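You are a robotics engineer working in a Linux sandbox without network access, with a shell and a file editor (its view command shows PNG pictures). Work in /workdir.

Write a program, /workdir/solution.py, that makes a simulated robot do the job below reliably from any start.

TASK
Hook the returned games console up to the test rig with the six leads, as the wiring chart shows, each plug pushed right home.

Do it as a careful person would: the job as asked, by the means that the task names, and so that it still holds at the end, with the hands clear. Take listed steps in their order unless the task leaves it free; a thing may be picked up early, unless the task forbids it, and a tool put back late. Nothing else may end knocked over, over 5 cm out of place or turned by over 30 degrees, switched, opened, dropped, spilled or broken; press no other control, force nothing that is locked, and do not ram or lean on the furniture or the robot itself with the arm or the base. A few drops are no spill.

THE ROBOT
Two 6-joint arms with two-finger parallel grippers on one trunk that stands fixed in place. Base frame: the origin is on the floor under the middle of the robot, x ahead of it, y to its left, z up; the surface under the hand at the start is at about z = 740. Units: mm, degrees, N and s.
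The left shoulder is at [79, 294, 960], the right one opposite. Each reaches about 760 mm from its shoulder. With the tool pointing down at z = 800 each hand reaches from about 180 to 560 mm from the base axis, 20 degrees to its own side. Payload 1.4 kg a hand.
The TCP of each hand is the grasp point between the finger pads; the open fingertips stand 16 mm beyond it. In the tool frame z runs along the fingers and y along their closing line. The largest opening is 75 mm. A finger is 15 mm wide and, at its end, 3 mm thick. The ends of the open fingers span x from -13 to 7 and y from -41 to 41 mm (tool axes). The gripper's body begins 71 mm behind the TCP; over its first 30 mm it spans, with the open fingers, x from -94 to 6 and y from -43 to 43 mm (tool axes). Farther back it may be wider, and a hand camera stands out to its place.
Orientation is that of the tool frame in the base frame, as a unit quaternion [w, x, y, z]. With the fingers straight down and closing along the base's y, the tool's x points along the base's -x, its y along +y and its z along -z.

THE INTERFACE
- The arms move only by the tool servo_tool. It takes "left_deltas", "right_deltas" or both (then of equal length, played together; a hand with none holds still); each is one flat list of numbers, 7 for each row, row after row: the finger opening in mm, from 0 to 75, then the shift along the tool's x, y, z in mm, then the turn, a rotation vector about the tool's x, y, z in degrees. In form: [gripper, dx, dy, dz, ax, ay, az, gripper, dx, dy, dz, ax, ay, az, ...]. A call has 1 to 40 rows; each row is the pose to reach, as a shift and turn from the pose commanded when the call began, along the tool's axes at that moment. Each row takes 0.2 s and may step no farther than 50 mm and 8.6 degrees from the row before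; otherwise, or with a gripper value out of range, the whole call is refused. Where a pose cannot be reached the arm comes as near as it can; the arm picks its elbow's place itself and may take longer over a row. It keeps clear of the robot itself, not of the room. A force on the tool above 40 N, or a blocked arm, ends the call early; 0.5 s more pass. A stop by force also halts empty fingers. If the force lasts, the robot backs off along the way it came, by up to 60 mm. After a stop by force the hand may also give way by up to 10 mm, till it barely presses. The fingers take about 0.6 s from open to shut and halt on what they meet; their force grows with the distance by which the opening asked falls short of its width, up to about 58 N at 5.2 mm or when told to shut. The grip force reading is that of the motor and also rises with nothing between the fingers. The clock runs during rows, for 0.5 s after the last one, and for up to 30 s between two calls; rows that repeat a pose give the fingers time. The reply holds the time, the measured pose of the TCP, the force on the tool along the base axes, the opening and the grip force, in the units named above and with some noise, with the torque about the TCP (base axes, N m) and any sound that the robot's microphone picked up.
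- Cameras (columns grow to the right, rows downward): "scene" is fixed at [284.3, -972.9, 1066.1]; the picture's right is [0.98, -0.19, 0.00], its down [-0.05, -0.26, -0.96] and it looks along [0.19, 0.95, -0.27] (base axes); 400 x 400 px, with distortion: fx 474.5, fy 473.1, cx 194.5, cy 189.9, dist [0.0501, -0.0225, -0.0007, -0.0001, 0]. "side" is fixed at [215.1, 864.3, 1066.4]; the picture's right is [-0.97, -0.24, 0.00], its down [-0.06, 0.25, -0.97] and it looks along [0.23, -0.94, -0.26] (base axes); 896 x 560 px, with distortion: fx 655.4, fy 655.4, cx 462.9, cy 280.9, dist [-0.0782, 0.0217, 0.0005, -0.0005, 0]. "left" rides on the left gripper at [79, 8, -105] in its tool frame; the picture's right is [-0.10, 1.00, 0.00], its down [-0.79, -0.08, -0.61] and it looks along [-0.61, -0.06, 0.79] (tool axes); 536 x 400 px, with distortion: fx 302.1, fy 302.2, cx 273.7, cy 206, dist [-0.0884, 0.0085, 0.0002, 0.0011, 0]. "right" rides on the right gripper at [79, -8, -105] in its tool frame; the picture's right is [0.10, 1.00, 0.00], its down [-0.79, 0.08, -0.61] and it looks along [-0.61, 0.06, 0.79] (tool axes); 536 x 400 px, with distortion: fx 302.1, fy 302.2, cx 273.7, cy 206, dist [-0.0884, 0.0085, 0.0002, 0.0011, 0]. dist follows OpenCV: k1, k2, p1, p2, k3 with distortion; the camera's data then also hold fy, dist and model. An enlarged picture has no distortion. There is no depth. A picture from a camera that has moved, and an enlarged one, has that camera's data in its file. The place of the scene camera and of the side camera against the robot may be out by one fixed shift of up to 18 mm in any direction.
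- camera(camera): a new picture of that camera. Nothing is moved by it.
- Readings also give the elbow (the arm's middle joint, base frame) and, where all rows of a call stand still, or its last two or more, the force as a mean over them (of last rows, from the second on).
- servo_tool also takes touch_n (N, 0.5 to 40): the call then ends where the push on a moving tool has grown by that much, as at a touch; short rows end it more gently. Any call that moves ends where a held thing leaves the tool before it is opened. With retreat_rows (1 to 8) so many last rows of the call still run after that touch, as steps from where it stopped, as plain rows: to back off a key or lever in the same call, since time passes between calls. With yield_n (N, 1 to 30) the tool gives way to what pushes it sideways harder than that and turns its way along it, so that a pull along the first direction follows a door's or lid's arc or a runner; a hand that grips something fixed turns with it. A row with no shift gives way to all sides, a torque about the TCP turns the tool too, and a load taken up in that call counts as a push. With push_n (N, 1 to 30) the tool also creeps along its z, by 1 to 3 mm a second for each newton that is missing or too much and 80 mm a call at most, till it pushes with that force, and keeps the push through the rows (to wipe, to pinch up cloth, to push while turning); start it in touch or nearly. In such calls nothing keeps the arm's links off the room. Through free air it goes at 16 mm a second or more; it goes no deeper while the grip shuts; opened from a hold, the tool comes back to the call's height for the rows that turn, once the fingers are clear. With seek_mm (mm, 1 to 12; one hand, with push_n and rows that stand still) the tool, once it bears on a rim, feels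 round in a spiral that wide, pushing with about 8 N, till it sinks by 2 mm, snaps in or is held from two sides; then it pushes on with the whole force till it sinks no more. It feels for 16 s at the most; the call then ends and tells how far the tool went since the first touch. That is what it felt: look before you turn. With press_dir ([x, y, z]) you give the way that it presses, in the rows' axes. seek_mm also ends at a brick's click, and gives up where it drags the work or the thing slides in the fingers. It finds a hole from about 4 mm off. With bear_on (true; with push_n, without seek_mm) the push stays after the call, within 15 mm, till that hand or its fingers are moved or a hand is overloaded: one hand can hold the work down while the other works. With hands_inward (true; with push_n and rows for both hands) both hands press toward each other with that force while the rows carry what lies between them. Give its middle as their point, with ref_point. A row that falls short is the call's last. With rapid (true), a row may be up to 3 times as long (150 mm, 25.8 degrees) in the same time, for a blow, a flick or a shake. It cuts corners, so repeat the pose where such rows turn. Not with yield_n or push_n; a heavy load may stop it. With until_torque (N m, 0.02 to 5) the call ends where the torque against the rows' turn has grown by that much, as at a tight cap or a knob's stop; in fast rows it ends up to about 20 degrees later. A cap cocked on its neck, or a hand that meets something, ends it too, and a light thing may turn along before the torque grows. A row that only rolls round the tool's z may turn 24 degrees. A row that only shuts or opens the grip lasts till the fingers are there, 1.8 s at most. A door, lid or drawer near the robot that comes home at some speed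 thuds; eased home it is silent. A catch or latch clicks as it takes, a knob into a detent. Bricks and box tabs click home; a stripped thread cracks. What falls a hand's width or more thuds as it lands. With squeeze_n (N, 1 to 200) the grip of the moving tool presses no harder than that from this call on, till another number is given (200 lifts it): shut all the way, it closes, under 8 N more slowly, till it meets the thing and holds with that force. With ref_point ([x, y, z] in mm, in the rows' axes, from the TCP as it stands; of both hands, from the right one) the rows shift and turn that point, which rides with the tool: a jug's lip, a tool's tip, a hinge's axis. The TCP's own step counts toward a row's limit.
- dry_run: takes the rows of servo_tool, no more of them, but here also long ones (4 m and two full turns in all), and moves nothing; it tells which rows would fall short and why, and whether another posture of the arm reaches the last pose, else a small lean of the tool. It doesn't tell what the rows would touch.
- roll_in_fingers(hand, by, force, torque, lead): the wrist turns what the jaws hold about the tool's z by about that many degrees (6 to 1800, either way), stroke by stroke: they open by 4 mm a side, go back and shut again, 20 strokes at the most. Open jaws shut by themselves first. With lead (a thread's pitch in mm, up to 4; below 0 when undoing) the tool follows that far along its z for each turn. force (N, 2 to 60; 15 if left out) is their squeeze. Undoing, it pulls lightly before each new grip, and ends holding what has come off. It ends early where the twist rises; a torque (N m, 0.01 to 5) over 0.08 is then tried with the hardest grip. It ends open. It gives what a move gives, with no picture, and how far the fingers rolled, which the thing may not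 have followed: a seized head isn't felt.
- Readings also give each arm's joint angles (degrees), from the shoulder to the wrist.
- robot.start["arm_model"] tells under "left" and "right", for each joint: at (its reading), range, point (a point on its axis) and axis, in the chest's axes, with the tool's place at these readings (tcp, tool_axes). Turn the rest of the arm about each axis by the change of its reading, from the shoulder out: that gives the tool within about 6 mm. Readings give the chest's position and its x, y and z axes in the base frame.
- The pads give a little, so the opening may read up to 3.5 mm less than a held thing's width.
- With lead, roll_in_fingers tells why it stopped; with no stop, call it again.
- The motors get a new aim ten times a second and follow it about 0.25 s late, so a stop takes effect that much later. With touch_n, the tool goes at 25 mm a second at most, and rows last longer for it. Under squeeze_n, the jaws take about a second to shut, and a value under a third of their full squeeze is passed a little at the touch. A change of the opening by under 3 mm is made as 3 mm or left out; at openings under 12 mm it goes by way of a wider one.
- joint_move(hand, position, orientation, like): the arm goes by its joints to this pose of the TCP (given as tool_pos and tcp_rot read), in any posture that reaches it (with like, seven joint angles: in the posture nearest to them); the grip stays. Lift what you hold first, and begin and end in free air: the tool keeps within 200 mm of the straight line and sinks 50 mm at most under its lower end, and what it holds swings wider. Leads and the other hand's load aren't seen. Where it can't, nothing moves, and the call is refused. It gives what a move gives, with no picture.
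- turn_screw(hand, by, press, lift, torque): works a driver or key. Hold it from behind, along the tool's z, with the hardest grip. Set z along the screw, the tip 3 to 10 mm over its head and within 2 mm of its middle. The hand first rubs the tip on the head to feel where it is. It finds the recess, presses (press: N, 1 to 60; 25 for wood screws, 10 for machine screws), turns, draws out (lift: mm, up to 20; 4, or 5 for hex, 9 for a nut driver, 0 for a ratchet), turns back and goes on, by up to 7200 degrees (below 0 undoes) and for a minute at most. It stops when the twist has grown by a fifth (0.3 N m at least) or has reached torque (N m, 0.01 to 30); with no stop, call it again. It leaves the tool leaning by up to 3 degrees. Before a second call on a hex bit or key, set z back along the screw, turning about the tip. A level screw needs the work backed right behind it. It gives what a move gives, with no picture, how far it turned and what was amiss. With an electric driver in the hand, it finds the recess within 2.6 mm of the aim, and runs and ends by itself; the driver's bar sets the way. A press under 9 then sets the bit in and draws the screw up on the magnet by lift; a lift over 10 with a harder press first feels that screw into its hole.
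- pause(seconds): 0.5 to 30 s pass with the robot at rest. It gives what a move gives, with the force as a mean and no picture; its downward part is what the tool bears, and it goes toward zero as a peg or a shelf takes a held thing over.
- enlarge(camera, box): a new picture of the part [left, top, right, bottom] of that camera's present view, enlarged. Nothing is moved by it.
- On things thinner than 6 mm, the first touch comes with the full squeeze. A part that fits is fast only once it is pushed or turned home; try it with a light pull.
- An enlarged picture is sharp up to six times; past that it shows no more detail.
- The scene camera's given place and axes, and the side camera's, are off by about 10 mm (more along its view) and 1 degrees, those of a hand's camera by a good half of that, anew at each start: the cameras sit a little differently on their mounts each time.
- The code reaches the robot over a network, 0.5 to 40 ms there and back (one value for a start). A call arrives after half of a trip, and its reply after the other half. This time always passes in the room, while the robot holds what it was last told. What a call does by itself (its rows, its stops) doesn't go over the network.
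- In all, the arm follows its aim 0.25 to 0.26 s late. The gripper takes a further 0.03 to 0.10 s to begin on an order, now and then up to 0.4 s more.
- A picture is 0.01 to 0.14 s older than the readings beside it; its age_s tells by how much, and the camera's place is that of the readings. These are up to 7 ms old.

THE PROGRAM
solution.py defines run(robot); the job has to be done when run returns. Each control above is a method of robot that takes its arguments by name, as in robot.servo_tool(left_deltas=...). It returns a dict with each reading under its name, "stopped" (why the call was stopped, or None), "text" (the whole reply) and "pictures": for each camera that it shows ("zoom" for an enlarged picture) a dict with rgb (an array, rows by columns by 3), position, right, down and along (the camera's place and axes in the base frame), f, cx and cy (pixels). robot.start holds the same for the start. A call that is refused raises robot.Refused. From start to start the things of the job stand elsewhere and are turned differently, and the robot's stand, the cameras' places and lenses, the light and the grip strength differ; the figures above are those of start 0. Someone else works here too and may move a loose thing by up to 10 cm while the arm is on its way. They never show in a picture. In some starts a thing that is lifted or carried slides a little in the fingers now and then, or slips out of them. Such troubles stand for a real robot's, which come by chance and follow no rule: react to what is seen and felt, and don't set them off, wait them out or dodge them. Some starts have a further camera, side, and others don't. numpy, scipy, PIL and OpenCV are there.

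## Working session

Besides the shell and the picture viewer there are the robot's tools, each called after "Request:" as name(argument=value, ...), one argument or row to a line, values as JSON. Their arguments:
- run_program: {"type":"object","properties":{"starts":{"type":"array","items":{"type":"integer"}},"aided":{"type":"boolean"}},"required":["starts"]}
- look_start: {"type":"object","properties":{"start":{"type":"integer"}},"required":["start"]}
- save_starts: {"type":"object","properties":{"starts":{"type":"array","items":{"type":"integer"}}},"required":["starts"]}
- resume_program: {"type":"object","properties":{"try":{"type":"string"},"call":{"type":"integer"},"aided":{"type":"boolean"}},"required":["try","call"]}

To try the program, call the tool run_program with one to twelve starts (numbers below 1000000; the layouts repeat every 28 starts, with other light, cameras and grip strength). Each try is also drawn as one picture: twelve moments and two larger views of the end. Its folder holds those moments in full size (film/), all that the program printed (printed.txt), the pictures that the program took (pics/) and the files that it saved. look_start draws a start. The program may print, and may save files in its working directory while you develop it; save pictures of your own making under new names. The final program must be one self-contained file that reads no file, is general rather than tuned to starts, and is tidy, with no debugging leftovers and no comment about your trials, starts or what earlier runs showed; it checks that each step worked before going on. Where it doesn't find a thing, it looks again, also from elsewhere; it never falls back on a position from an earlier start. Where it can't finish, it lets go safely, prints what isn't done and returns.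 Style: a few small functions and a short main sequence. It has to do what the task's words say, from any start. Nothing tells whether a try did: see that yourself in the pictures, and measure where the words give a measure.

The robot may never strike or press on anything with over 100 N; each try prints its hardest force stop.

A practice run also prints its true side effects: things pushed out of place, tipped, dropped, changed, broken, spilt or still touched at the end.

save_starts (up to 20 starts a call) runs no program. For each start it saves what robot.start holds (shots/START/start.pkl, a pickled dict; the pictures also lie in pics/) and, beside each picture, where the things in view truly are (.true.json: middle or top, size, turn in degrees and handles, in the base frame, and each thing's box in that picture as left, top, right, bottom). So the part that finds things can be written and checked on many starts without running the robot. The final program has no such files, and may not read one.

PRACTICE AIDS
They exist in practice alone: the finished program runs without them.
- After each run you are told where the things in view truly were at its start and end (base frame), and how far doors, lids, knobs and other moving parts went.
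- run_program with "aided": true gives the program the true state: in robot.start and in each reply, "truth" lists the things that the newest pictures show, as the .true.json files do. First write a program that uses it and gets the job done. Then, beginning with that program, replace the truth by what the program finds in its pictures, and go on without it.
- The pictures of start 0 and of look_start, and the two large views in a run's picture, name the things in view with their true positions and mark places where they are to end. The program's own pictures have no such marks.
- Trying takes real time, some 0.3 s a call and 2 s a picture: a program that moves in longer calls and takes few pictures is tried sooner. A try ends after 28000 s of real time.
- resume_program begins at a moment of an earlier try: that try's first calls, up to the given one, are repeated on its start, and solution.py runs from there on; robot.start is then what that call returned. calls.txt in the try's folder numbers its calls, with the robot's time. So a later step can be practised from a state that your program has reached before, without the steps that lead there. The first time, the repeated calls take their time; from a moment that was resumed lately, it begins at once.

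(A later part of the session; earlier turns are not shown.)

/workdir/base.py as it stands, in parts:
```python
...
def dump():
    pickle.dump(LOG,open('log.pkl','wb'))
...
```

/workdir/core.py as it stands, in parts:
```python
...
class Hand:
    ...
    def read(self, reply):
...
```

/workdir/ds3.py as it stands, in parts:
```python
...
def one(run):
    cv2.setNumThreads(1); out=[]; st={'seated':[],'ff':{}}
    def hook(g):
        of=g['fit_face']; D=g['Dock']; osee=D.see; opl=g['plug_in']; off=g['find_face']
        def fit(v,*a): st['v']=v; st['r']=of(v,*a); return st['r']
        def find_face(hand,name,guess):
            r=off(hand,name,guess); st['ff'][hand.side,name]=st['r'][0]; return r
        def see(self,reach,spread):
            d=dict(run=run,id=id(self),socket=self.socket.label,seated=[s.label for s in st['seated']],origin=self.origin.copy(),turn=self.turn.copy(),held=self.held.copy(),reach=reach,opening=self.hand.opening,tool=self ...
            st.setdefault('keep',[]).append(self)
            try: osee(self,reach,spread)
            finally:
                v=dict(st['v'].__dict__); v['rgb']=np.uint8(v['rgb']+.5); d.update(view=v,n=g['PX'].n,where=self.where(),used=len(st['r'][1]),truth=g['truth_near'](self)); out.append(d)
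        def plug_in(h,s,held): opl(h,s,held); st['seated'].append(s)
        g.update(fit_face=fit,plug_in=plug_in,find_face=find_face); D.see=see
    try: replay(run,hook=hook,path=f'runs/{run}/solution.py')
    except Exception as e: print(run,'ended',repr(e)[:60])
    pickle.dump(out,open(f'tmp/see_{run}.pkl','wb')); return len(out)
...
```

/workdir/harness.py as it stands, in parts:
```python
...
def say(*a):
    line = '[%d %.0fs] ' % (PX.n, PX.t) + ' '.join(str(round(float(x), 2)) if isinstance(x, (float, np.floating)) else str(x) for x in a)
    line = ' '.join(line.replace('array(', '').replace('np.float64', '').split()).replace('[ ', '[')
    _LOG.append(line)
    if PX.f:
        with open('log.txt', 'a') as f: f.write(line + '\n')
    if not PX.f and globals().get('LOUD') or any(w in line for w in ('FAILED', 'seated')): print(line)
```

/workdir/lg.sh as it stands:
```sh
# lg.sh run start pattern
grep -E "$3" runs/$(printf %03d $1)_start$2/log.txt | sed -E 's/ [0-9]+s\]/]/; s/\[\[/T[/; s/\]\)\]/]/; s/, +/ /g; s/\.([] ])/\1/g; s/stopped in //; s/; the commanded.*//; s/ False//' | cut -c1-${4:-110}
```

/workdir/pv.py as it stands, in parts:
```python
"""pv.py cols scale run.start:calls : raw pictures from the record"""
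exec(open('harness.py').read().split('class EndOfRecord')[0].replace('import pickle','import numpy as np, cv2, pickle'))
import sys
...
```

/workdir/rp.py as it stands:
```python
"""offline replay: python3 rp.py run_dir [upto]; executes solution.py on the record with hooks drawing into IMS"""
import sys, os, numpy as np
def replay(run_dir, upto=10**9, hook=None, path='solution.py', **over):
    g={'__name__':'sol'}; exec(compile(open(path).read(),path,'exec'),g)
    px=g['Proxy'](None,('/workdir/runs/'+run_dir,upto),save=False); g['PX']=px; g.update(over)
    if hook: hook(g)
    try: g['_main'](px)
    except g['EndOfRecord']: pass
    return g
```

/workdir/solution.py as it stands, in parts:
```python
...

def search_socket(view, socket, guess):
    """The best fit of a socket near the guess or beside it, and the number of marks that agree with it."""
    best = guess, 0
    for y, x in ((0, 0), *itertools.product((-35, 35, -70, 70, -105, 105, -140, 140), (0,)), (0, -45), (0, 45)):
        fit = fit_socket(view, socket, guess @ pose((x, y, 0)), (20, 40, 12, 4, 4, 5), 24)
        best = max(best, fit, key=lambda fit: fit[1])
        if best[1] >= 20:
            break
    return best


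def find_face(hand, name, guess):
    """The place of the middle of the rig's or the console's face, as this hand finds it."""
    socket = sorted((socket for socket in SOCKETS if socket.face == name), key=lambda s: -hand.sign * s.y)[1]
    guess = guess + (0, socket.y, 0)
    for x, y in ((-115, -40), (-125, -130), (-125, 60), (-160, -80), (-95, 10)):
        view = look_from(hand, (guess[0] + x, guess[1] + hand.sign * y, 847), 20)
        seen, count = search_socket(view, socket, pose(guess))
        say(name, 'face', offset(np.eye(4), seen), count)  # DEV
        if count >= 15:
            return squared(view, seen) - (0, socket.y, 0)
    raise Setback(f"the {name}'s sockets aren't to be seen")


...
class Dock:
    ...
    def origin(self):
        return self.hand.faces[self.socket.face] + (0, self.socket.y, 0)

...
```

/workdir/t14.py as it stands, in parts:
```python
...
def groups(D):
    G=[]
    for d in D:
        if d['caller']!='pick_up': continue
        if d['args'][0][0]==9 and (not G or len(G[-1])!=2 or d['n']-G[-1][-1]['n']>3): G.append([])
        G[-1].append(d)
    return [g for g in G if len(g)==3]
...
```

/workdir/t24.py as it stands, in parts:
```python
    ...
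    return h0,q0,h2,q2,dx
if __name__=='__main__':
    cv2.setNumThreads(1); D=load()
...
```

Request:
run_program(
  starts=[0,2,9,11],
  aided=true,
)

```text
start 0: the program ran to its end; ended at 3674 s after 1730 calls; force stops 24, the hardest at 46 N; side effects: none; picture: runs/024_start0/film.png
truly, at the start (base frame, mm): black lead middle [297.0, 97.0, 742.0]; black plug middle [279.0, 305.0, 746.0], turned 5.0 degrees; black plug middle [314.0, -110.0, 746.0], turned -175.0 degrees; red lead middle [497.0, 212.0, 742.0]; red plug middle [499.0, 419.0, 746.0], turned -1.0 degrees; red plug middle [495.0, 4.0, 746.0], turned 179.0 degrees; green lead middle [389.0, 202.0, 743.0]; green plug middle [384.0, 370.0, 746.0], turned 1.0 degrees; green plug middle [393.0, 34.0, 746.0], turned -179.0 degrees; white lead middle [349.0, -189.0, 742.0]; white plug middle [354.0, -26.0, 745.0], turned 1.0 degrees; white plug middle [327.0, -351.0, 745.0], turned 169.0 degrees; blue lead middle [467.0, -307.0, 742.0]; blue plug middle [451.0, -99.0, 745.0], turned 4.0 degrees; blue plug middle [483.0, -515.0, 745.0], turned -176.0 degrees; yellow lead middle [384.0, -291.0, 742.0]
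truly, at the end (base frame, mm): black lead middle [439.0, 222.0, 762.0]; black plug middle [518.0, 366.0, 774.0], turned -88.0 degrees; black plug middle [520.0, 75.0, 774.0], turned -90.0 degrees; red lead middle [421.0, 141.0, 754.0]; red plug middle [517.0, 261.0, 773.0], turned -87.0 degrees; red plug middle [519.0, 30.0, 773.0], turned -91.0 degrees; green lead middle [448.0, 86.0, 763.0]; green plug middle [522.0, 187.0, 774.0], turned -90.0 degrees; green plug middle [524.0, -17.0, 774.0], turned -90.0 degrees; white lead middle [395.0, -146.0, 753.0]; white plug middle [520.0, -63.0, 774.0], turned -88.0 degrees; white plug middle [323.0, -287.0, 745.0], turned 162.0 degrees; blue lead middle [426.0, -231.0, 755.0]; blue plug middle [520.0, -110.0, 773.0], turned -88.0 degrees; blue plug middle [518.0, -355.0, 774.0], turned -90.0 degrees; yellow lead middle [442.0, -308.0, 761.0]
e console's sockets aren't to be seen
[1282 2132s] FAILED yellow the console's sockets aren't to be seen
[1294 2175s] FAILED yellow the console's sockets aren't to be seen
[1306 2216s] FAILED yellow the console's sockets aren't to be seen
[1318 2258s] FAILED yellow the console's sockets aren't to be seen
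[1338 2312s] FAILED white the console's sockets aren't to be seen
[1350 2354s] FAILED white the console's sockets aren't to be seen
[1362 2402s] FAILED white the console's sockets aren't to be seen
[1374 2448s] FAILED white the console's sockets aren't to be seen
[1386 2496s] FAILED white the console's sockets aren't to be seen
[1399 2550s] FAILED black the console's sockets aren't to be seen
[1411 2595s] FAILED black the console's sockets aren't to be seen
[1423 2637s] FAILED black the console's sockets aren't to be seen
[1435 2681s] FAILED black the console's sockets aren't to be seen
[1447 2724s] FAILED black the console's sockets aren't to be seen
[1448 2734s] seated 11
[1460 2771s] FAILED red the console's sockets aren't to be seen
[1472 2812s] FAILED red the console's sockets aren't to be seen
[1484 2854s] FAILED red the console's sockets aren't to be seen
[1496 2897s] FAILED red the console's sockets aren't to be seen
[1508 2940s] FAILED red the console's sockets aren't to be seen
[1521 2988s] FAILED blue the console's sockets aren't to be seen
[1533 3028s] FAILED blue the console's sockets aren't to be seen
[1545 3066s] FAILED blue the console's sockets aren't to be seen
[1557 3105s] FAILED blue the console's sockets aren't to be seen
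[1569 3144s] FAILED blue the console's sockets aren't to be seen
[1582 3189s] FAILED yellow the console's sockets aren't to be seen
[1594 3229s] FAILED yellow the console's sockets aren't to be seen
[1606 3272s] FAILED yellow the console's sockets aren't to be seen
[1618 3312s] FAILED yellow the console's sockets aren't to be seen
[1630 3353s] FAILED yellow the console's sockets aren't to be seen
[1650 3406s] FAILED white the console's sockets aren't to be seen
[1662 3448s] FAILED white the console's sockets aren't to be seen
[1674 3490s] FAILED white the console's sockets aren't to be seen
[1686 3531s] FAILED white the console's sockets aren't to be seen
[1698 3573s] FAILED white the console's sockets aren't to be seen
[1711 3620s] FAILED black the console's sockets aren't to be seen
[1723 3661s] FAILED black the console's sockets aren't to be seen
[1730 3674s] seated 11
Not done: the white plug isn't home in DRIVE.

start 2: the program ran to its end; ended at 2491 s after 1944 calls; force stops 23, the hardest at 46 N; side effects: none; picture: runs/024_start2/film.png
truly, at the start (base frame, mm): black lead middle [381.0, 168.0, 742.0]; black plug middle [348.0, 375.0, 746.0], turned 9.0 degrees; black plug middle [413.0, -38.0, 746.0], turned -171.0 degrees; red lead middle [488.0, 165.0, 742.0]; red plug middle [495.0, 373.0, 746.0], turned -2.0 degrees; red plug middle [480.0, -42.0, 746.0], turned 178.0 degrees; green lead middle [336.0, 98.0, 743.0]; green plug middle [323.0, 265.0, 746.0], turned 6.0 degrees; green plug middle [334.0, -70.0, 746.0], turned 176.0 degrees; white lead middle [445.0, -338.0, 742.0]; white plug middle [445.0, -174.0, 745.0], turned 0.0 degrees; white plug middle [445.0, -501.0, 745.0], turned -180.0 degrees; blue lead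 middle [495.0, -358.0, 742.0]; blue plug middle [486.0, -150.0, 745.0], turned 3.0 degrees; blue plug middle [505.0, -567.0, 745.0], turned -177.0 degrees; yellow lead middle [354.0, -326.0, 742.0]
truly, at the end (base frame, mm): black lead middle [440.0, 169.0, 761.0]; black plug middle [518.0, 317.0, 774.0], turned -89.0 degrees; black plug middle [520.0, 22.0, 774.0], turned -91.0 degrees; red lead middle [423.0, 91.0, 754.0]; red plug middle [517.0, 212.0, 774.0], turned -89.0 degrees; red plug middle [518.0, -24.0, 773.0], turned -91.0 degrees; green lead middle [388.0, 8.0, 751.0]; green plug middle [299.0, 145.0, 746.0], turned 24.0 degrees; green plug middle [523.0, -70.0, 773.0], turned -91.0 degrees; white lead middle [421.0, -329.0, 747.0]; white plug middle [418.0, -167.0, 748.0], turned 7.0 degrees; white plug middle [457.0, -489.0, 748.0], turned 129.0 degrees; blue lead middle [427.0, -282.0, 755.0]; blue plug middle [520.0, -163.0, 773.0], turned -88.0 degrees; blue plug middle [519.0, -405.0, 774.0], turned -90.0 degrees; yellow lead middle [441.0, -360.0, 762.0]
[508 587s] FAILED white no plug is seen there
[529 605s] FAILED white no loose plug is to be seen
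[550 622s] FAILED white no loose plug is to be seen
[571 638s] FAILED white no loose plug is to be seen
[844 983s] FAILED green the arm was stopped
[883 1024s] FAILED green the hand is held back
[932 1092s] FAILED green the hand is held back
[972 1139s] FAILED green the hand is held back
[1041 1237s] seated 8
[1338 1585s] FAILED white no loose plug is to be seen
[1365 1609s] FAILED white no plug is seen there
[1394 1639s] FAILED white no loose plug is to be seen
[1412 1666s] FAILED white the plug isn't squarely between the fingers
[1438 1687s] FAILED white no loose plug is to be seen
[1480 1765s] FAILED green the hand is held back
[1497 1792s] FAILED green the hand is held back
[1509 1807s] FAILED green the hand is held back
[1526 1834s] FAILED green the hand is held back
[1538 1849s] FAILED green the hand is held back
[1540 1854s] seated 7
[1563 1888s] FAILED red the hand is held back
[1575 1902s] FAILED red the hand is held back
[1587 1917s] FAILED red the hand is held back
[1599 1931s] FAILED red the hand is held back
[1611 1945s] FAILED red the hand is held back
[1643 1972s] FAILED white no loose plug is to be seen
[1661 1985s] FAILED white no loose plug is to be seen
[1685 2004s] FAILED white no loose plug is to be seen
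[1712 2032s] FAILED white no loose plug is to be seen
[1745 2060s] FAILED white no loose plug is to be seen
[1758 2106s] FAILED black the console's sockets aren't to be seen
[1795 2159s] FAILED black the hand is held back
[1820 2233s] FAILED black the console's sockets aren't to be seen
[1844 2334s] FAILED black the console's sockets aren't to be seen
[1855 2355s] FAILED black the hand is held back
[1884 2403s] FAILED green the hand is held back
[1906 2442s] FAILED green the hand is held back
[1918 2457s] FAILED green the hand is held back
[1930 2472s] FAILED green the hand is held back
[1942 2487s] FAILED green the hand is held back
[1944 2491s] seated 5
Not done: the black plug isn't home in DC IN.
Not done: the red plug isn't home in VIDEO.
Not done: the red plug isn't home in VIDEO IN.
Not done: the green plug isn't home in AUDIO.
Not done: the green plug isn't home in AUDIO IN.
Not done: the white plug isn't home in USB 1.
Not done: the white plug isn't home in DRIVE.

start 9: the program ran to its end; ended at 3881 s after 1682 calls; force stops 3, the hardest at 40 N; side effects: none; picture: runs/024_start9/film.png
truly, at the start (base frame, mm): black lead middle [349.0, 215.0, 742.0]; black plug middle [400.0, 417.0, 746.0], turned -16.0 degrees; black plug middle [305.0, 11.0, 746.0], turned 167.0 degrees; red lead middle [507.0, 195.0, 742.0]; red plug middle [506.0, 403.0, 746.0], turned 0.0 degrees; red plug middle [507.0, -12.0, 746.0], turned -180.0 degrees; green lead middle [366.0, 176.0, 744.0]; green plug middle [335.0, 341.0, 747.0], turned 18.0 degrees; green plug middle [373.0, 9.0, 746.0], turned -178.0 degrees; white lead middle [351.0, -226.0, 742.0]; white plug middle [354.0, -63.0, 745.0], turned -1.0 degrees; white plug middle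 [348.0, -390.0, 745.0], turned 179.0 degrees; blue lead middle [403.0, -286.0, 744.0]; blue plug middle [453.0, -86.0, 745.0], turned -20.0 degrees; blue plug middle [357.0, -488.0, 745.0], turned 165.0 degrees; yellow lead middle [404.0, -283.0, 743.0]
truly, at the end (base frame, mm): black lead middle [442.0, 211.0, 764.0]; black plug middle [518.0, 367.0, 774.0], turned -89.0 degrees; black plug middle [520.0, 68.0, 774.0], turned -91.0 degrees; red lead middle [424.0, 140.0, 754.0]; red plug middle [517.0, 262.0, 773.0], turned -90.0 degrees; red plug middle [519.0, 22.0, 773.0], turned -91.0 degrees; green lead middle [452.0, 88.0, 760.0]; green plug middle [523.0, 187.0, 774.0], turned -90.0 degrees; green plug middle [524.0, -25.0, 774.0], turned -90.0 degrees; white lead middle [396.0, -152.0, 754.0]; white plug middle [520.0, -70.0, 775.0], turned -90.0 degrees; white plug middle [325.0, -294.0, 745.0], turned 164.0 degrees; blue lead middle [424.0, -235.0, 755.0]; blue plug middle [520.0, -117.0, 773.0], turned -88.0 degrees; blue plug middle [518.0, -355.0, 774.0], turned -90.0 degrees; yellow lead middle [441.0, -313.0, 755.0]
] FAILED yellow the console's sockets aren't to be seen
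[1253 2280s] FAILED yellow the console's sockets aren't to be seen
[1265 2331s] FAILED yellow the console's sockets aren't to be seen
[1277 2385s] FAILED yellow the console's sockets aren't to be seen
[1289 2439s] FAILED yellow the console's sockets aren't to be seen
[1302 2489s] FAILED green the console's sockets aren't to be seen
[1321 2542s] FAILED white the console's sockets aren't to be seen
[1333 2588s] FAILED white the console's sockets aren't to be seen
[1345 2632s] FAILED white the console's sockets aren't to be seen
[1357 2678s] FAILED white the console's sockets aren't to be seen
[1369 2722s] FAILED white the console's sockets aren't to be seen
[1370 2730s] seated 10
[1382 2767s] FAILED red the console's sockets aren't to be seen
[1394 2811s] FAILED red the console's sockets aren't to be seen
[1406 2858s] FAILED red the console's sockets aren't to be seen
[1418 2902s] FAILED red the console's sockets aren't to be seen
[1430 2946s] FAILED red the console's sockets aren't to be seen
[1443 2992s] FAILED blue the console's sockets aren't to be seen
[1455 3035s] FAILED blue the console's sockets aren't to be seen
[1467 3079s] FAILED blue the console's sockets aren't to be seen
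[1479 3125s] FAILED blue the console's sockets aren't to be seen
[1491 3171s] FAILED blue the console's sockets aren't to be seen
[1504 3220s] FAILED black the console's sockets aren't to be seen
[1516 3263s] FAILED black the console's sockets aren't to be seen
[1528 3306s] FAILED black the console's sockets aren't to be seen
[1540 3350s] FAILED black the console's sockets aren't to be seen
[1552 3394s] FAILED black the console's sockets aren't to be seen
[1565 3443s] FAILED yellow the console's sockets aren't to be seen
[1577 3491s] FAILED yellow the console's sockets aren't to be seen
[1589 3537s] FAILED yellow the console's sockets aren't to be seen
[1601 3581s] FAILED yellow the console's sockets aren't to be seen
[1613 3626s] FAILED yellow the console's sockets aren't to be seen
[1633 3684s] FAILED white the console's sockets aren't to be seen
[1645 3729s] FAILED white the console's sockets aren't to be seen
[1657 3775s] FAILED white the console's sockets aren't to be seen
[1669 3823s] FAILED white the console's sockets aren't to be seen
[1681 3872s] FAILED white the console's sockets aren't to be seen
[1682 3881s] seated 10
Not done: the white plug isn't home in DRIVE.
Not done: the yellow plug isn't home in NET IN.

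start 11: the program ran to its end; ended at 4417 s after 2277 calls; force stops 55, the hardest at 53 N; side effects: none; picture: runs/024_start11/film.png
truly, at the start (base frame, mm): black lead middle [504.0, 122.0, 742.0]; black plug middle [509.0, 331.0, 746.0], turned -1.0 degrees; black plug middle [500.0, -87.0, 746.0], turned 179.0 degrees; red lead middle [486.0, 299.0, 742.0]; red plug middle [484.0, 507.0, 746.0], turned 1.0 degrees; red plug middle [488.0, 92.0, 746.0], turned -179.0 degrees; green lead middle [387.0, 219.0, 743.0]; green plug middle [381.0, 387.0, 746.0], turned 2.0 degrees; green plug middle [392.0, 51.0, 746.0], turned -178.0 degrees; white lead middle [335.0, -178.0, 742.0]; white plug middle [331.0, -15.0, 745.0], turned 1.0 degrees; white plug middle [338.0, -341.0, 745.0], turned -179.0 degrees; blue lead middle [397.0, -226.0, 742.0]; blue plug middle [456.0, -27.0, 745.0], turned -13.0 degrees; blue plug middle [341.0, -427.0, 745.0], turned 164.0 degrees; yellow lead middle [429.0, -271.0, 744.0]
truly, at the end (base frame, mm): black lead middle [497.0, 123.0, 742.0]; black plug middle [509.0, 330.0, 746.0], turned -1.0 degrees; black plug middle [500.0, -85.0, 746.0], turned 179.0 degrees; red lead middle [422.0, 194.0, 755.0]; red plug middle [517.0, 312.0, 774.0], turned -89.0 degrees; red plug middle [518.0, 81.0, 773.0], turned -92.0 degrees; green lead middle [402.0, 121.0, 752.0]; green plug middle [356.0, 273.0, 746.0], turned 6.0 degrees; green plug middle [524.0, 35.0, 774.0], turned -91.0 degrees; white lead middle [395.0, -91.0, 752.0]; white plug middle [519.0, -13.0, 774.0], turned -88.0 degrees; white plug middle [353.0, -235.0, 745.0], turned -175.0 degrees; blue lead middle [425.0, -181.0, 755.0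]; blue plug middle [519.0, -59.0, 773.0], turned -86.0 degrees; blue plug middle [519.0, -305.0, 774.0], turned -90.0 degrees; yellow lead middle [445.0, -256.0, 755.0]
ren't to be seen
[1437 2440s] FAILED blue the console's sockets aren't to be seen
[1449 2490s] FAILED blue the console's sockets aren't to be seen
[1462 2547s] FAILED green the console's sockets aren't to be seen
[1697 2849s] FAILED white the console's sockets aren't to be seen
[1709 2891s] FAILED white the console's sockets aren't to be seen
[1721 2935s] FAILED white the console's sockets aren't to be seen
[1733 2978s] FAILED white the console's sockets aren't to be seen
[1770 3024s] seated 8
[1804 3063s] FAILED black something is under the fingers
[1817 3104s] FAILED black the console's sockets aren't to be seen
[1876 3205s] FAILED black the console's sockets aren't to be seen
[1903 3236s] FAILED black no plug is seen there
[1916 3281s] FAILED red the console's sockets aren't to be seen
[1928 3325s] FAILED red the console's sockets aren't to be seen
[1940 3371s] FAILED red the console's sockets aren't to be seen
[1952 3416s] FAILED red the console's sockets aren't to be seen
[1964 3462s] FAILED red the console's sockets aren't to be seen
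[1977 3510s] FAILED yellow the console's sockets aren't to be seen
[1989 3553s] FAILED yellow the console's sockets aren't to be seen
[2001 3598s] FAILED yellow the console's sockets aren't to be seen
[2013 3641s] FAILED yellow the console's sockets aren't to be seen
[2025 3684s] FAILED yellow the console's sockets aren't to be seen
[2038 3732s] FAILED blue the console's sockets aren't to be seen
[2050 3776s] FAILED blue the console's sockets aren't to be seen
[2062 3817s] FAILED blue the console's sockets aren't to be seen
[2074 3860s] FAILED blue the console's sockets aren't to be seen
[2086 3904s] FAILED blue the console's sockets aren't to be seen
[2130 3992s] FAILED green the console's sockets aren't to be seen
[2142 4041s] FAILED green the console's sockets aren't to be seen
[2160 4093s] FAILED green the console's sockets aren't to be seen
[2228 4208s] FAILED white the console's sockets aren't to be seen
[2240 4258s] FAILED white the console's sockets aren't to be seen
[2252 4309s] FAILED white the console's sockets aren't to be seen
[2264 4359s] FAILED white the console's sockets aren't to be seen
[2276 4408s] FAILED white the console's sockets aren't to be seen
[2277 4417s] seated 7
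Not done: the black plug isn't home in DC IN.
Not done: the black plug isn't home in DC OUT.
Not done: the green plug isn't home in AUDIO.
Not done: the green plug isn't home in AUDIO IN.
Not done: the white plug isn't home in DRIVE.
```

```bash
cd /workdir; python3 - <<'E'
p='harness.py'; s=open(p).read()
s=s.replace("or any(w in line for w in ('FAILED', 'seated')): print(line)","or 'seated' in line: print(line)")
open(p,'w').write(s)
E
cat > sm.py <<'E'
"""sm.py run [starts]: one line per job"""
import sys,re,glob
run=int(sys.argv[1]); dirs=[f'runs/{run:03d}_start{s}' for s in sys.argv[2:]] or sorted(glob.glob(f'runs/{run:03d}_start*'),key=lambda d:int(d.split('start')[1]))
for d in dirs:
    out=[];last=None
    for l in open(d+'/log.txt'):
        m=re.match(r'\[(\d+) \d+s\] (.*)',l); n,t=m.groups()
        if t.startswith('=='): w=t.split('[')[0].split()[1:]; out.append(f'|{n} '+(w[0][:3]+'.' if w[0]!='again' else 'AGAIN.')+''.join(w[1:])); 
        elif t.startswith('PECK'): out.append('p')
        elif t.startswith('PUSH'): out.append(t.split()[1]+('!' if 'True' in t else ''))
        elif t.startswith('CROWDED'): out.append('CROWD:'+t[8:22])
        elif t.startswith('FAILED'):
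            k='F:'+' '.join(t.split()[1:])[:26]
            if out and out[-1].rstrip('+').endswith(k): out[-1]+='+'
            else: out.append(f'({n}){k}')
        elif t.startswith('seated'): out.append('<'+t+'>')
    print(d[5:],' '.join(out)[:1500],'\n')
E
python3 sm.py 24
```

```text
024_start0 |66 red.VIDEO p 15 21! |132 red.VIDEOIN p 15 21 27! |186 AGAIN.VIDEO5.15 15 21 27 33 39 |240 AGAIN.VIDEO7.19 15 21 27 33 39 |297 AGAIN.VIDEOIN5.13 15 21 27 33 39 |364 blu.USB2 p 15! |418 blu.STICK p p 15! |491 yel.NETIN p 15 21! |550 yel.NET p 15! |616 gre.AUDIO p 15! |673 gre.AUDIOIN p 15! |716 AGAIN.AUDIO9.84 15 21 27 33 39 |771 AGAIN.AUDIOIN10.5 15 21 27 33 39 |824 AGAIN.AUDIOIN12.28 15 21 27 33 39 |889 whi.USB1 p 15 21! (944)F:white the console's socket+++ |999 bla.DCOUT p 15! |1054 bla.DCIN p 15! (1111)F:black the console's socket++ <seated 11> (1148)F:red the console's sockets ++++ (1209)F:blue the console's sockets++++ (1270)F:yellow the console's socke++++ (1338)F:white the console's socket++++ (1399)F:black the console's socket++++ <seated 11> (1460)F:red the console's sockets ++++ (1521)F:blue the console's sockets++++ (1582)F:yellow the console's socke++++ (1650)F:white the console's socket++++ (1711)F:black the console's socket+ <seated 11> 

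024_start2 |67 blu.USB2 p 15 21! |126 blu.STICK p 15! |188 red.VIDEO p 15! |243 red.VIDEOIN p 15 21! |291 AGAIN.VIDEO4.77 15 21 27 33 39 |344 AGAIN.VIDEO7.71 15 21 27 33 39 |394 AGAIN.VIDEOIN4.83 15 21 27 33 |453 whi.USB1 CROWD:something is u |492 whi.USB1 CROWD:the plug isn't (508)F:white no plug is seen ther |526 whi.DRIVE (529)F:white no loose plug is to  |547 whi.DRIVE (550)F:white no loose plug is to  |568 whi.DRIVE (571)F:white no loose plug is to  |590 bla.DCIN p 15 21! |647 bla.DCOUT p 15! |704 yel.NETIN p 15! |760 yel.NET p 15! |824 gre.AUDIO (844)F:green the arm was stopped |865 gre.AUDIO (883)F:green the hand is held bac |903 gre.AUDIO (932)F:green the hand is held bac |952 gre.AUDIO (972)F:green the hand is held bac |992 gre.AUDIO p 15! <seated 8> |1060 AGAIN.VIDEOIN7.56 15 21 27 33 39 |1111 AGAIN.VIDEO4.23 15 21 27 33 39 |1172 AGAIN.VIDEOIN5.16 15 21 27 33 39 |1223 AGAIN.VIDEO4.75 15 21 27 33 39 |1278 AGAIN.VIDEOIN5.05 15 21 27 33 |1335 whi.DRIVE (1338)F:white no loose plug is to  |1356 whi.DRIVE CROWD:there is no ro (1365)F:white no plug is seen ther |1383 whi.DRIVE |1386 whi.USB1 |1387 whi.DRIVE |1391 whi.DRIVE (1394)F:white no loose plug is to  |1400 AGAIN.DRIVE7.1 (1412)F:white the plug isn't squar |1432 whi.DRIVE |1435 whi.USB1 (1438)F:white no loose plug is to  |1465 AGAIN.AUDIO10.17 (1480)F:green the hand is held bac |1487 AGAIN.AUDIO13.01 (1497)F:green the hand is held bac |1504 AGAIN.AUDIO12.46 (1509)F:green the hand is held bac |1516 AGAIN.AUDIO12.49 (1526)F:green 

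024_start9 |67 red.VIDEO CROWD:there is no ro (81)F:red something is under the |100 red.VIDEO CROWD:there is no ro |137 red.VIDEO p 15! |195 red.VIDEOIN p 15 21! |266 blu.USB2 p 15! |330 blu.STICK p 15 21! |401 bla.DCOUT p 15! |458 bla.DCIN p 15! |532 yel.NETIN p 15! |588 yel.NET p 15! |630 AGAIN.NET10.79 15 21 27 33 39 |677 AGAIN.NETIN10.73 15 21 27 33 39 |729 AGAIN.NETIN12.91 15 21 |768 gre.AUDIO p 15! |838 gre.AUDIOIN (853)F:green the hand is held bac |873 gre.AUDIOIN p 15 21! |934 AGAIN.DRIVE7.06 (942)F:white the plug isn't squar |962 whi.USB1 p 15! (1021)F:white the console's socket++ <seated 10> (1058)F:red the console's sockets ++++ (1119)F:blue the console's sockets++++ (1180)F:black the console's socket++++ (1241)F:yellow the console's socke++++ (1302)F:green the console's socket (1321)F:white the console's socket++++ <seated 10> (1382)F:red the console's sockets ++++ (1443)F:blue the console's sockets++++ (1504)F:black the console's socket++++ (1565)F:yellow the console's socke++++ (1633)F:white the console's socket++++ <seated 10> 

024_start11 |66 bla.DCOUT CROWD:there is no ro (75)F:black no plug is seen ther |93 bla.DCOUT CROWD:there is no ro (104)F:black no plug is seen ther |123 bla.DCOUT (131)F:black the hand is held bac |150 bla.DCOUT CROWD:there is no ro (160)F:black the hand is held bac |179 bla.DCOUT |184 bla.DCIN |188 bla.DCIN |193 bla.DCOUT (197)F:black no loose plug is to  |216 red.VIDEO p 15 21! |268 AGAIN.VIDEO5.15 15 21 27 33 39 |322 AGAIN.VIDEO4.82 15 21 27 33 39 |375 AGAIN.VIDEO4.75 15 21 27 33 39 |440 red.VIDEOIN p 15 21! |501 yel.NET p 15! |559 yel.NETIN p 15! |622 blu.USB2 p 15! |680 blu.STICK p 15 21 27! |752 gre.AUDIO p 15 21! |811 AGAIN.AUDIO10.92 15 21 27 33 39 |868 AGAIN.AUDIO10.7 15 21 27 33 39 |921 AGAIN.AUDIO10.65 15 21 27 33 39 |976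 AGAIN.AUDIO10.88 15 21 27 33 39 |1041 whi.USB1 p p 15 21! (1116)F:white the console's socket+++ <seated 7> |1171 bla.DCOUT |1176 bla.DCIN |1180 bla.DCIN CROWD:something is u (1194)F:black no plug is seen ther (1206)F:black the console's socket++ |1248 bla.DCOUT |1251 bla.DCIN CROWD:there is no ro (1265)F:black the hand is held bac (1279)F:red the console's sockets ++++ (1340)F:yellow the console's socke++++ (1401)F:blue the console's sockets++++ (1462)F:green the console's socket |1468 AGAIN.AUDIO11.46 15 21 27 33 39 |1521 AGAIN.AUDIO12.59 15 21 27 33 39 |1576 AGAIN.AUDIO10.65 15 21 27 33 39 |1631 AGAIN.AUDIO10.53 15 21 27 33 39 (1697)F:white the console's socket+++ |1751 whi.DRIVE CROWD:there is no ro <seated 8> |1788 bla.DCOUT CROWD:there is no ro (1804)F: 
```

```bash
cd /workdir; for s in 0 9; do sh lg.sh 24 $s 'INSPECT' 100 | head -40 | cut -d' ' -f1,3-; echo; done | paste - - | cut -c1-170; sh lg.sh 24 0 'face' | awk -F'[][]' '$2>925 && $2<960'
```

```text
[51] VIDEO [-3.3 -1.7 -0.1 -0.4 -0.2 0 ] 0.35 hole 0.97	[54] VIDEO IN [-11.2 0.2 -0.2 -0.2 4.2 -0.4] 0.4 hole 0.97
[117] VIDEO True [-1.9 -0.1 0.7 0.4 1.8 0.6] 0.98 hole None	[120] VIDEO IN [-11.3 -0.9 -0.1 -0.4 3.7 -1.1] 0.42 hole 0.98
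[183] VIDEO True [-3.9 0 -0.1 0.5 5.3 -0.9] 0.99 hole None	[186] VIDEO IN True [-4 0.2 0.2 -0.5 6.4 -0.5] 0.97 hole None
[189] VIDEO [-3.8 0.1 -0 0.6 5.1 -1 ] 0.94 hole None	[237] VIDEO [-1.8 0.3 0.9 -0.4 1.9 -1 ] 0.91 hole None
[240] VIDEO IN True [-4 0.2 0.1 -0.5 6.2 -0.3] 0.97 hole None	[243] VIDEO [-1.8 0.2 1 -0.3 1.8 -1 ] 0.93 hole None
[294] VIDEO True [-1.8 0.3 0.9 -0.8 1.6 -0.2] 1.0 hole None	[297] VIDEO IN True [-3.9 0.2 0.2 -0.5 5.6 -0.4] 0.97 hole None
[300] VIDEO IN [-2.1 0.2 0.9 -0.6 1.2 -0.3] 1.0 hole None	[349] USB 2 [-2.4 0.8 -0.1 0.2 2.5 -0.3] 0.5 hole 0.98
[352] STICK [-2.1 -1.2 -0.2 0.6 3.2 0.6] 0.53 hole 0.98	[403] USB 2 True [-0.8 -0.4 0.5 -1.1 1 0.7] 0.98 hole None
[406] STICK [-2 -0.5 -0.3 -0.6 3.4 -0.6] 0.48 hole 0.98	[469] USB 2 True [-1.4 -0.5 0.5 -1.3 -1.2 1.5] 0.97 hole None
[472] STICK True [-1.1 -0.1 0.5 -1.7 0.6 -0.5] 0.92 hole None	[476] NET [-14.6 -0.6 -0.4 0.5 5.1 1.4] 0.48 hole 0.98
[479] NET IN [-2.4 -0.4 -0.2 -0.8 1.8 0.4] 0.36 hole 0.98	[535] NET [-2.5 -0.1 -0.1 1.4 -1.9 -0 ] 0.42 hole 0.98
[538] NET IN True [-1.6 -0.1 0.5 -2.8 0 -0.9] 0.97 hole None	[594] NET True [-0.6 0.1 0.4 -1.6 0.3 0.4] 0.98 hole None
[597] NET IN True [-1.7 0 0.5 -2.3 0.1 -1.9] 1.0 hole None	[601] AUDIO [-4.7 -0.9 -0.1 -0.1 0.4 -0.1] 0.21 hole 0.97
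[604] AUDIO IN [-5.1 -0.3 -0 0.9 0.3 0 ] 0.28 hole 0.96	[658] AUDIO True [-0.4 0.4 0.3 1.3 -0.9 0.5] 0.98 hole None
[661] AUDIO IN [1.1 -0.2 0 0.7 0 1.3] 0.23 hole 0.96	[713] AUDIO True [-4.2 0.4 0.2 -0.2 6.2 -0.7] 0.95 hole None
[716] AUDIO IN True [-1.4 0.1 0.5 0.1 1.3 -0.1] 0.91 hole None	[719] AUDIO [-3.8 0.6 -0.1 2 5.4 -0.1] 0.89 hole None
[768] AUDIO True [-0.7 1.1 0.3 1.9 -0.9 0.3] 0.81 hole None	[771] AUDIO IN True [-3.5 0.2 0.2 2.5 0.4 0.5] 0.92 hole None
[774] AUDIO IN [-3.3 0.2 0.2 2.3 0.9 0.4] 0.93 hole None	[821] AUDIO True [-1.7 0.6 0.7 -1 0 0 ] 0.82 hole None
[824] AUDIO IN [-1.7 0.1 0.4 2.6 0.7 1 ] 0.91 hole None	[827] AUDIO IN [-2.2 -0 0.6 0.4 1 0.3] 0.8 hole None
[874] USB 1 [-9.5 -0.3 -0.1 0.9 1.1 0.3] 0.35 hole 0.98	[877] DRIVE [-9.1 0.1 -0.3 0.2 0.2 0.2] 0.35 hole 0.98
	[52] VIDEO [-10.5 0.7 -0.2 -0.1 5.9 -0.2] 0.37 hole 0.96
[55] VIDEO IN [-6.4 -0.8 0 0.7 -2.9 0.3] 0.27 hole 0.98	[85] VIDEO [-10.3 0.5 -0.3 0.8 7.1 1.3] 0.34 hole 0.96
[88] VIDEO IN [-10.4 -1.2 -0.3 -0 5.8 0.2] 0.42 hole 0.98	[122] VIDEO [-10.2 -0.6 -0.4 -0.3 6.4 -0.5] 0.4 hole 0.98
[125] VIDEO IN [-10 -0.6 -0.4 -0.7 4.9 0.4] 0.38 hole 0.98	[180] VIDEO True [-1 0.1 0.5 0.6 2.6 0.4] 0.97 hole None
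[183] VIDEO IN [-10.5 -1.1 -0.2 -0.5 6.7 -1.4] 0.36 hole 0.98	[244] VIDEO True [-1.9 0.1 0.9 -0.3 0.2 -1.1] 0.98 hole None
[247] VIDEO IN True [-1 0.5 0.5 0.8 2.2 0.3] 0.94 hole None	[251] USB 2 [-2.4 1 -0.1 0.9 1.4 2.4] 0.44 hole 0.98
[254] STICK [-6.2 0.8 -0.4 0.6 5.3 0.7] 0.42 hole 0.98	[315] USB 2 True [-1.7 -0.1 0.9 0.8 0.7 0.9] 0.97 hole None
[318] STICK [-2.7 1 0.3 0.3 -2 0.9] 0.51 hole 0.98	[379] USB 2 True [-2.1 -0.2 0.9 0.6 -1.1 1.7] 0.89 hole None
[382] STICK True [-1.5 0.1 0.8 -0.5 0.6 -0.6] 0.97 hole None	[386] DC IN [-9.1 0.1 -0.2 0.4 1.8 1.1] 0.2 hole 0.98
[389] DC OUT [3.4 0.1 0.2 0.4 1.5 -0.6] 0.27 hole 0.98	[443] DC IN [-9.9 -0.1 -0.2 0.5 1.4 -0.4] 0.26 hole 0.98
[446] DC OUT True [-0.7 -0 -0.2 -0.3 1.5 -0 ] 0.95 hole None	[510] DC IN True [-0.6 -0.4 -0.2 -1.5 1 -1.3] 0.86 hole None
[513] DC OUT True [1.6 -0.3 0.1 -0.8 -3.3 1 ] 0.93 hole None	[517] NET [-2.9 -0.3 -0.2 -0.2 -0 0.7] 0.51 hole 0.97
[520] NET IN [-1.9 -0.1 -0.7 0.2 1.4 -0.2] 0.53 hole 0.98	[573] NET [-2.9 0.2 -0.3 0.9 1 -0.1] 0.49 hole 0.97
[576] NET IN True [-2.6 0.1 1 0.1 1.3 0.4] 0.89 hole None	[627] NET True [-3.2 0.3 0.3 0.3 5.5 0.8] 0.98 hole None
[630] NET IN True [-3.3 0.3 1.1 -0.1 0.6 -1 ] 0.92 hole None	[633] NET [-1.8 1.5 0.9 0.2 0.8 0.7] 0.98 hole None
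[674] NET True [-0.6 0.1 0.4 -1.8 1 0.2] 0.96 hole None	[677] NET IN True [-3.3 0.3 1.1 -0.1 0.7 -1.1] 0.85 hole None
[680] NET IN [-3.3 0.3 1.1 0 0.6 -1 ] 0.86 hole None	[726] NET True [-2.1 1.6 1 -0.4 1.1 1.4] 0.98 hole None
[729] NET IN [-1.1 0.2 0.5 1.9 0.6 2.2] 0.91 hole None	[732] NET IN [-1.1 0.2 0.5 2.2 0.5 2.4] 0.93 hole None
[753] AUDIO [-9 -0.5 -0 -0.9 -1.1 -1.5] 0.25 hole 0.97	[756] AUDIO IN [-9.1 0 -0.2 -0.9 1.2 -0.3] 0.27 hole 0.95
[823] AUDIO True [-0.5 0.4 0.3 2.1 -0.2 -0.1] 0.98 hole None	[826] AUDIO IN [-8.8 -0.3 -0.1 -1 -1 -0.4] 0.24 hole 0.96
[858] AUDIO True [-1 0.5 0.4 2.5 -0.8 -0.4] 0.96 hole None	
[926] face [-1.3 0.6 -0.9 -0.1 -0.1 0.2] 12
[929] face [0.1 0.1 0 0 -0 -0.1] 13
[934] face [-3.3 4.2 4.5 -2 4.3 0.4] 6
[936] console face [532.2 -101.4 786.4 0.9 2.1 -1.3] 6
[938] console face [532.8 -100.8 769.8 3.6 -0.1 -0.7] 13
[940] console face [539.9 -102.3 781.7 3.1 -0 -0.2] 5
[942] console face [579.7 -175.2 727.8 1.8 -0.6 -3 ] 7
[944] console face [537.4 -102.7 785.7 1.1 2.5 -0.5] 5
[946] face [-5.7 3.3 5.3 -2.4 3.7 -0.3] 7
[948] console face [535.4 -99.7 784.7 1.1 2 -0.7] 5
[950] console face [533.2 -101.2 770.7 3.5 -0.2 -0.9] 11
[952] console face [540.8 -101.8 781.4 3.3 0.1 0.1] 5
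[954] console face [534.2 -100.9 773.6 3.4 0.1 -0.9] 5
[956] console face [534.5 -104.4 787.3 0.8 3.8 -1.1] 5
[958] face [-3.8 3.1 4.4 -2.2 3.9 0 ] 8
```

```bash
cd /workdir; cat > ds4.py <<'E'
"""dump the views of each inspection"""
from rp import *
import sys,pickle,cv2
from multiprocessing import Pool
def pk(v): d=dict(v.__dict__); d['rgb']=np.uint8(d['rgb']+.5); return d
def one(a):
    run,upto=a; cv2.setNumThreads(1); out=[]
    def hook(g):
        H=g['Hand']; ol=H.look; oi=g['inspect']; st={'v':[]}; off=g['find_face']; oss=g['search_socket']
        def look(self,*a,**k): v=ol(self,*a,**k); st['v'].append(v); return v
        def ss(*a): st['ss']=oss(*a); return st['ss']
        def ff(hand,name,guess):
            r=off(hand,name,guess); st.setdefault((hand.side,name),st['ss'][0]); return r
        def inspect(dock):
            st['v']=[]; d=dict(run=run,n=g['PX'].n,socket=dock.socket.label,side=dock.hand.side,home=dock.home,origin=dock.origin.copy(),turn=dock.turn.copy(),bench=dock.hand.bench,first=st[dock.hand.side,dock.socket.face])
            try: return oi(dock)
            finally: d['views']=[pk(v) for v in st['v']]; out.append(d)
        H.look=look; g.update(inspect=inspect,find_face=ff,search_socket=ss)
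    try: replay(run,upto,hook=hook,path=f'runs/{run}/solution.py')
    except Exception as e: print(run,'ended',repr(e)[:60])
    pickle.dump(out,open(f'tmp/insp_{run}.pkl','wb')); return len(out)
if __name__=='__main__': print(Pool(2).map(one,[('024_start0',1125),('024_start9',1060),('024_start2',1060),('024_start11',1120)],1))
E
(time python3 ds4.py) > tmp/ds4.out 2>&1 &
sh lg.sh 24 11 '.' 120 | awk -F'[][]' '$2>=63 && $2<=200' | grep -v -E 'INSPECT|face' | head -64
```

```text
[66] black [(0.82 509 -105 -95) (0.4 476 628 -165)]
[66] == black DC OUT [477 628.2] -165.0
[66] hold (0 180 25) 452.13
[69] plug [471.8 638.4 745.9] -164.49 [2.3 -11.2 -0.6 -0.6 -1.4 0.5] 0.62
[70] line [-4 -0.4 -5 ] [0.2 0 -1.1 0.2 0 0.1]
[71] plug [470.7 635.9 742 ] -167.14 [1.7 2.1 -4 -0.6 -0.2 -2.6] 0.64
[71] CROWDED there is no room for the fingers
[72] hold (0 180 25) 458.64
[75] plug [477.4 629.2 739.6] -171.03 [-5.2 8.1 -2.1 -0.5 0.2 -3.9] 0.44
[75] FAILED black no plug is seen there
[93] black [(0.77 510 -107 -95) (0.38 473 625 -160)]
[93] == black DC OUT [474 625] -160.0
[93] hold (0 180 25) 455.04
[96] plug [479.4 633.8 749 ] -162.73 [-8.1 -6.4 2.5 0.2 0.7 -2.7] 0.63
[97] line [0.5 -0.9 0.2] [0.1 -0.2 -0.6 -0.2 0.1 0.4]
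[98] plug [475.5 627.2 752.6] -161.89 [5.6 5.2 3.6 -1.4 0.3 0.8] 0.54
[98] CROWDED there is no room for the fingers
[99] hold (0 180 25) 453.46
[102] plug [473.8 637 757.1] -164.0 [-1.5 -10 4.3 1.2 -0.5 -2.1] 0.71
[103] line [-0.1 0.7 1.1] [0.2 0.9 -2.1 1.2 0.2 0.3]
[104] plug [470 627.8 753.6] -163.13 [6.2 7.9 -3.5 -0.1 -0.4 0.9] 0.44
[104] FAILED black no plug is seen there
[123] black [(0.69 508 -108 -90) (0.34 506 296 -95) (0.28 513 632 19) (0.25 510 358 105)]
[123] == black DC OUT [506.7 296.3] -95.0
[123] hold (12 0 25) 0.25
[126] plug [512.3 312.4 752 ] -88.7 [-16.5 4.1 5.5 4.8 -2 6.4] 0.58
[127] line [3.7 0.5 -0.8] [0.1 -0.3 -0.6 0.1 0.1 -0 ]
[128] plug [511.2 317.8 750.3] -89.48 [-5.5 -1.1 -1.4 -1.8 -1 -0.7] 0.83
[128] hold (12 0 25) 0.68
[129] line [7.4 0.9 34.2] [0.4 1.2 0.9 -1.4 0.9 0.3]
[130] line [6.6 1.1 32.4] [0.6 2.7 2 -2.9 1.6 0.4]
[131] line [6.4 1.2 30.9] [0.8 4.2 2.7 -4.4 2.3 0.6]
[131] FAILED black the hand is held back
[150] black [(0.8 509 -108 -95) (0.28 469 628 -170) (0.26 503 354 105)]
[150] == black DC OUT [469.7 628.3] -170.0
[150] hold (0 180 25) 460.0
[153] plug [464.4 630.1 744.2] -177.6 [5 -2.7 -2.3 -3.1 0.9 -7.6] 0.64
[154] line [-0.2 -0.3 2.8] [0.1 0.5 -1.4 0.5 0 0 ]
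[155] plug [472 633.9 743.8] -178.37 [-7.8 -3.4 -0.7 0.9 0 -0.8] 0.81
[155] CROWDED there is no room for the fingers
[156] hold (0 180 25) 459.95
[159] plug [506.4 632.7 747 ] -178.39 [7.1 2.4 0.5 3.5 2.2 1.5] 0.63
[160] line [-15.5 -8.5 -8.9] [0.2 2 -2.9 2 -0.2 0.1]
[160] FAILED black the hand is held back
[179] black [(0.74 512 -103 -85) (0.4 468 625 -160) (0.31 533 264 -120) (0.28 546 469 85)]
[179] == black DC OUT [468.6 625.3] -160.0
[179] hold (0 180 25) 460.38
[182] plug [474.8 635.7 746.8] -163.33 [-9.3 -7.7 0.3 -0.6 -0.6 -3.3] 0.67
[183] line [2 -0.2 -0.1] [0 0.4 -1.3 0.7 -0.1 -0.1]
[184] plug [472.5 627.1 745.8] -165.1 [4.7 7.6 -1 0.4 0.5 -1.8] 0.48
[184] == black DC IN [512.9 -103.2] -85.0
[184] hold (12 0 25) 6.2
[188] plug [504.2 -121 745.1] -86.01 [7.1 2.5 -1.4 3.3 1 -1 ] 0.46
[188] == black DC IN [533.8 264.2] -120.0
[188] hold (12 12 25) -42.5
[191] plug [542.6 266.4 750.5] -114.93 [-6.4 6.6 4 -1.1 1.3 5.1] 0.5
[192] line [2.4 1 3.3] [0.1 0 0.1 -0.4 0 0.2]
[193] plug [536.3 271.6 749.9] -115.29 [-2 -7.9 -0.9 1.3 -0.5 -0.4] 0.5
[193] == black DC OUT [546.6 469 ] 85.0
[193] hold (-12 -12 25) -30.84
[197] plug [554.8 474.1 748.7] 89.65 [-7.9 -4.4 2.2 -1.3 0.2 4.7] 0.5
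[197] FAILED black no loose plug is to be seen
```

```bash
cd /workdir; sh lg.sh 24 2 '.' 120 | awk -F'[][]' '($2>=450 && $2<=530) || ($2>=824 && $2<=884)' | grep -v -E 'INSPECT|face' | head -80
```

```text
[453] white [(1.36 448 -522 -90) (1.27 450 -153 89)]
[453] == white USB 1 [450 -154] 90.0
[453] hold (0 0 25) 48.91
[456] plug [450.3 -159.3 745.5] 90.58 [-0.7 1.7 0.5 -1.6 1.2 5.6] 0.9
[457] line [0.9 2.1 -5.4] [-0.2 -1 0.1 0.8 0.1 -0.4]
[458] plug [449.5 -159.6 745.7] 90.89 [-0.4 0.8 0.3 -0.7 0.1 0.3] 0.91
[458] hold (0 0 25) 48.54
[459] line [-0.6 -0.1 0.2] [-0.3 -1 0.4 0.2 -0.2 -0.4]
[460] plug [448.6 -159.5 745.1] 90.89 [0.2 0.9 -0.6 0.3 -0.1 -0 ] 0.84
[461] down [1.9 -1.8 7.7]
[461] CROWDED something is under the fingers
[462] hold (0 0 25) 48.54
[465] plug [450.4 -160.7 746.4] 90.33 [-2 1.1 1.4 -2.2 2.1 0.4] 0.91
[466] line [0.8 1.1 0.2] [-0.4 -0.9 0.2 0.8 -0.2 -0.9]
[467] plug [449.3 -159.9 746 ] 90.7 [0.9 1.1 -0.4 0.2 -0.3 0.4] 0.88
[467] hold (0 0 25) 56.24
[467] hold (0 0 25) 48.94
[468] line [-0.2 0.2 -0.3] [-0.4 -1 0.2 0.8 -0.2 -0.8]
[469] plug [448.3 -160.4 744.9] 90.72 [-0.5 1.1 -1 0.3 -0.6 0 ] 0.73
[470] down [-0.3 -0.4 0.4]
[471] width -12.4
[492] white [(1.19 413 -160 100) (1.09 453 -520 -90)]
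[492] == white USB 1 [413.5 -161 ] 100.0
[492] hold (0 0 25) 76.1
[495] plug [414.9 -164.3 745.2] 98.92 [-1.6 -1.2 0.2 -1.8 1.7 -1.1] 0.91
[496] line [-1.8 0.6 0.3] [-0.5 -1 0.2 0.4 -0.3 -1.1]
[497] plug [414.2 -164.1 744.6] 99.04 [0.3 0.6 -0.6 -0.4 0.4 0.1] 0.92
[497] hold (0 0 25) 76.16
[498] line [2.5 -1.5 -0.6] [-0.2 -1.2 0.5 0.4 -0.2 -0.3]
[499] line [-1.1 1.4 1 ] [-0.2 -0.7 -0.2 1.1 -0.1 -0.8]
[500] line [0.6 0.7 -0.1] [-0.3 -1 0.3 0.6 -0.1 -0.6]
[501] plug [413.6 -163.7 744.7] 99.08 [0.5 0.5 0.1 0.3 -0.5 0 ] 0.82
[502] down [0.6 -6.6 0.7]
[503] width -7.4
[503] CROWDED the plug isn't squarely between the fingers
[505] hold (0 0 25) 76.16
[508] plug [420.2 -141 741.1] 89.59 [6.9 2.8 -3.9 -1.9 3.7 -0.3] 0.38
[508] FAILED white no plug is seen there
[526] white [(0.27 470 -504 -59)]
[526] == white DRIVE [470.7 -504.6] -60.0
[526] hold (0 0 25) 41.18
[529] plug [472 -518.5 739.9] -62.51 [12.6 -5.8 -5.1 0.4 1.5 -2.5] 0.25
[529] FAILED white no loose plug is to be seen
[824] green [(1.75 294 264 100) (1.1 332 -93 -90) (0.96 303 138 115) (0.87 359 4 -80)]
[824] == green AUDIO [332.5 -93.6] -90.0
[824] hold (0 0 25) 165.92
[827] plug [322.2 -93.5 750.1] -91.07 [-6.8 1.1 4.1 -2.1 -1.7 3.9] 0.97
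[828] line [-1.1 2 1.1] [0.1 0 -0.2 -0.3 0.2 0.1]
[829] plug [324.2 -85.3 751.9] -90.94 [-8.2 1.8 2.1 -1.2 0.5 0.2] 1.0
[829] hold (0 0 25) 173.37
[830] line [-0.3 1.7 -1.8] [0.1 -0 -0.6 0 0 0.1]
[831] line [-1.9 -0.8 -0.3] [-0.2 -0.1 -0.4 -0.3 -0.1 -0.1]
[832] line [3.3 -1.8 0.4] [-0.1 -0.2 -0.1 0.2 -0.1 -0.2]
[833] plug [326.6 -82.5 753.3] -91.05 [-2.8 2.3 1.6 0.4 -0.1 -0.1] 0.96
[834] down [-0.6 -1.1 -0.5]
[835] width -1.0
[838] line [-0.7 1.9 -0.6] [-0 0.4 -1.3 0.7 -0.1 -0.2]
[839] held [1.5 0.1 -0.8 -6.9 -0.8 -0 ] 0.63 w -1.0
[841] line [-14.8 13.5 -8.5] [-0.1 1.9 -2.8 2.2 -0.1 0.1]
[842] line [-17.1 16.2 -12.9] [-0.1 3.4 -4.3 3.7 -0.1 0 ]
[844] STOP None ["left hand out of reach approached as far as the arm can: row 3 (row 3: the arm can't take that pose fr
[844] FAILED green the arm was stopped
[865] green [(1.43 327 178 85) (1.23 496 -74 -10) (0.92 310 672 5) (0.83 312 64 115)]
[865] == green AUDIO [496.4 -74.3] -10.0
[865] hold (0 0 25) 36.37
[868] plug [484.5 -70.3 746.4] -8.7 [-1.1 0.8 0.4 -0.5 1 1.3] 0.93
[869] line [0.6 -1.1 1.5] [-0.1 -0 -0.2 -0 -0.2 -0.1]
[870] plug [484.7 -66.8 747.1] -8.49 [-0.4 3.5 0.8 0.3 0.6 0.2] 0.89
[870] hold (0 0 25) 48.79
[871] line [-0.1 0.1 0.1] [-0.1 0.1 -0.6 0.3 -0.1 -0.1]
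[872] plug [485.5 -64.4 747.6] -8.4 [0.5 2.5 0.5 -0.7 -0.1 0.1] 0.93
[873] down [-0.6 -0.4 2.3]
[874] width -0.8
[877] line [-0.7 0.6 -0.9] [-0 0.3 -1.3 0.8 -0 0 ]
[878] held [1.9 0.2 -1 -5.1 -0.8 -0 ] 0.71 w -1.0
[880] line [-9.5 7.4 -15.5] [-0.1 1.8 -2.8 2.3 -0.1 -0.2]
[881] line [-11.8 11.9 -21.5] [-0.1 3.3 -4.3 3.8 -0.1 -0.3]
[883] FAILED green the hand is held back
```

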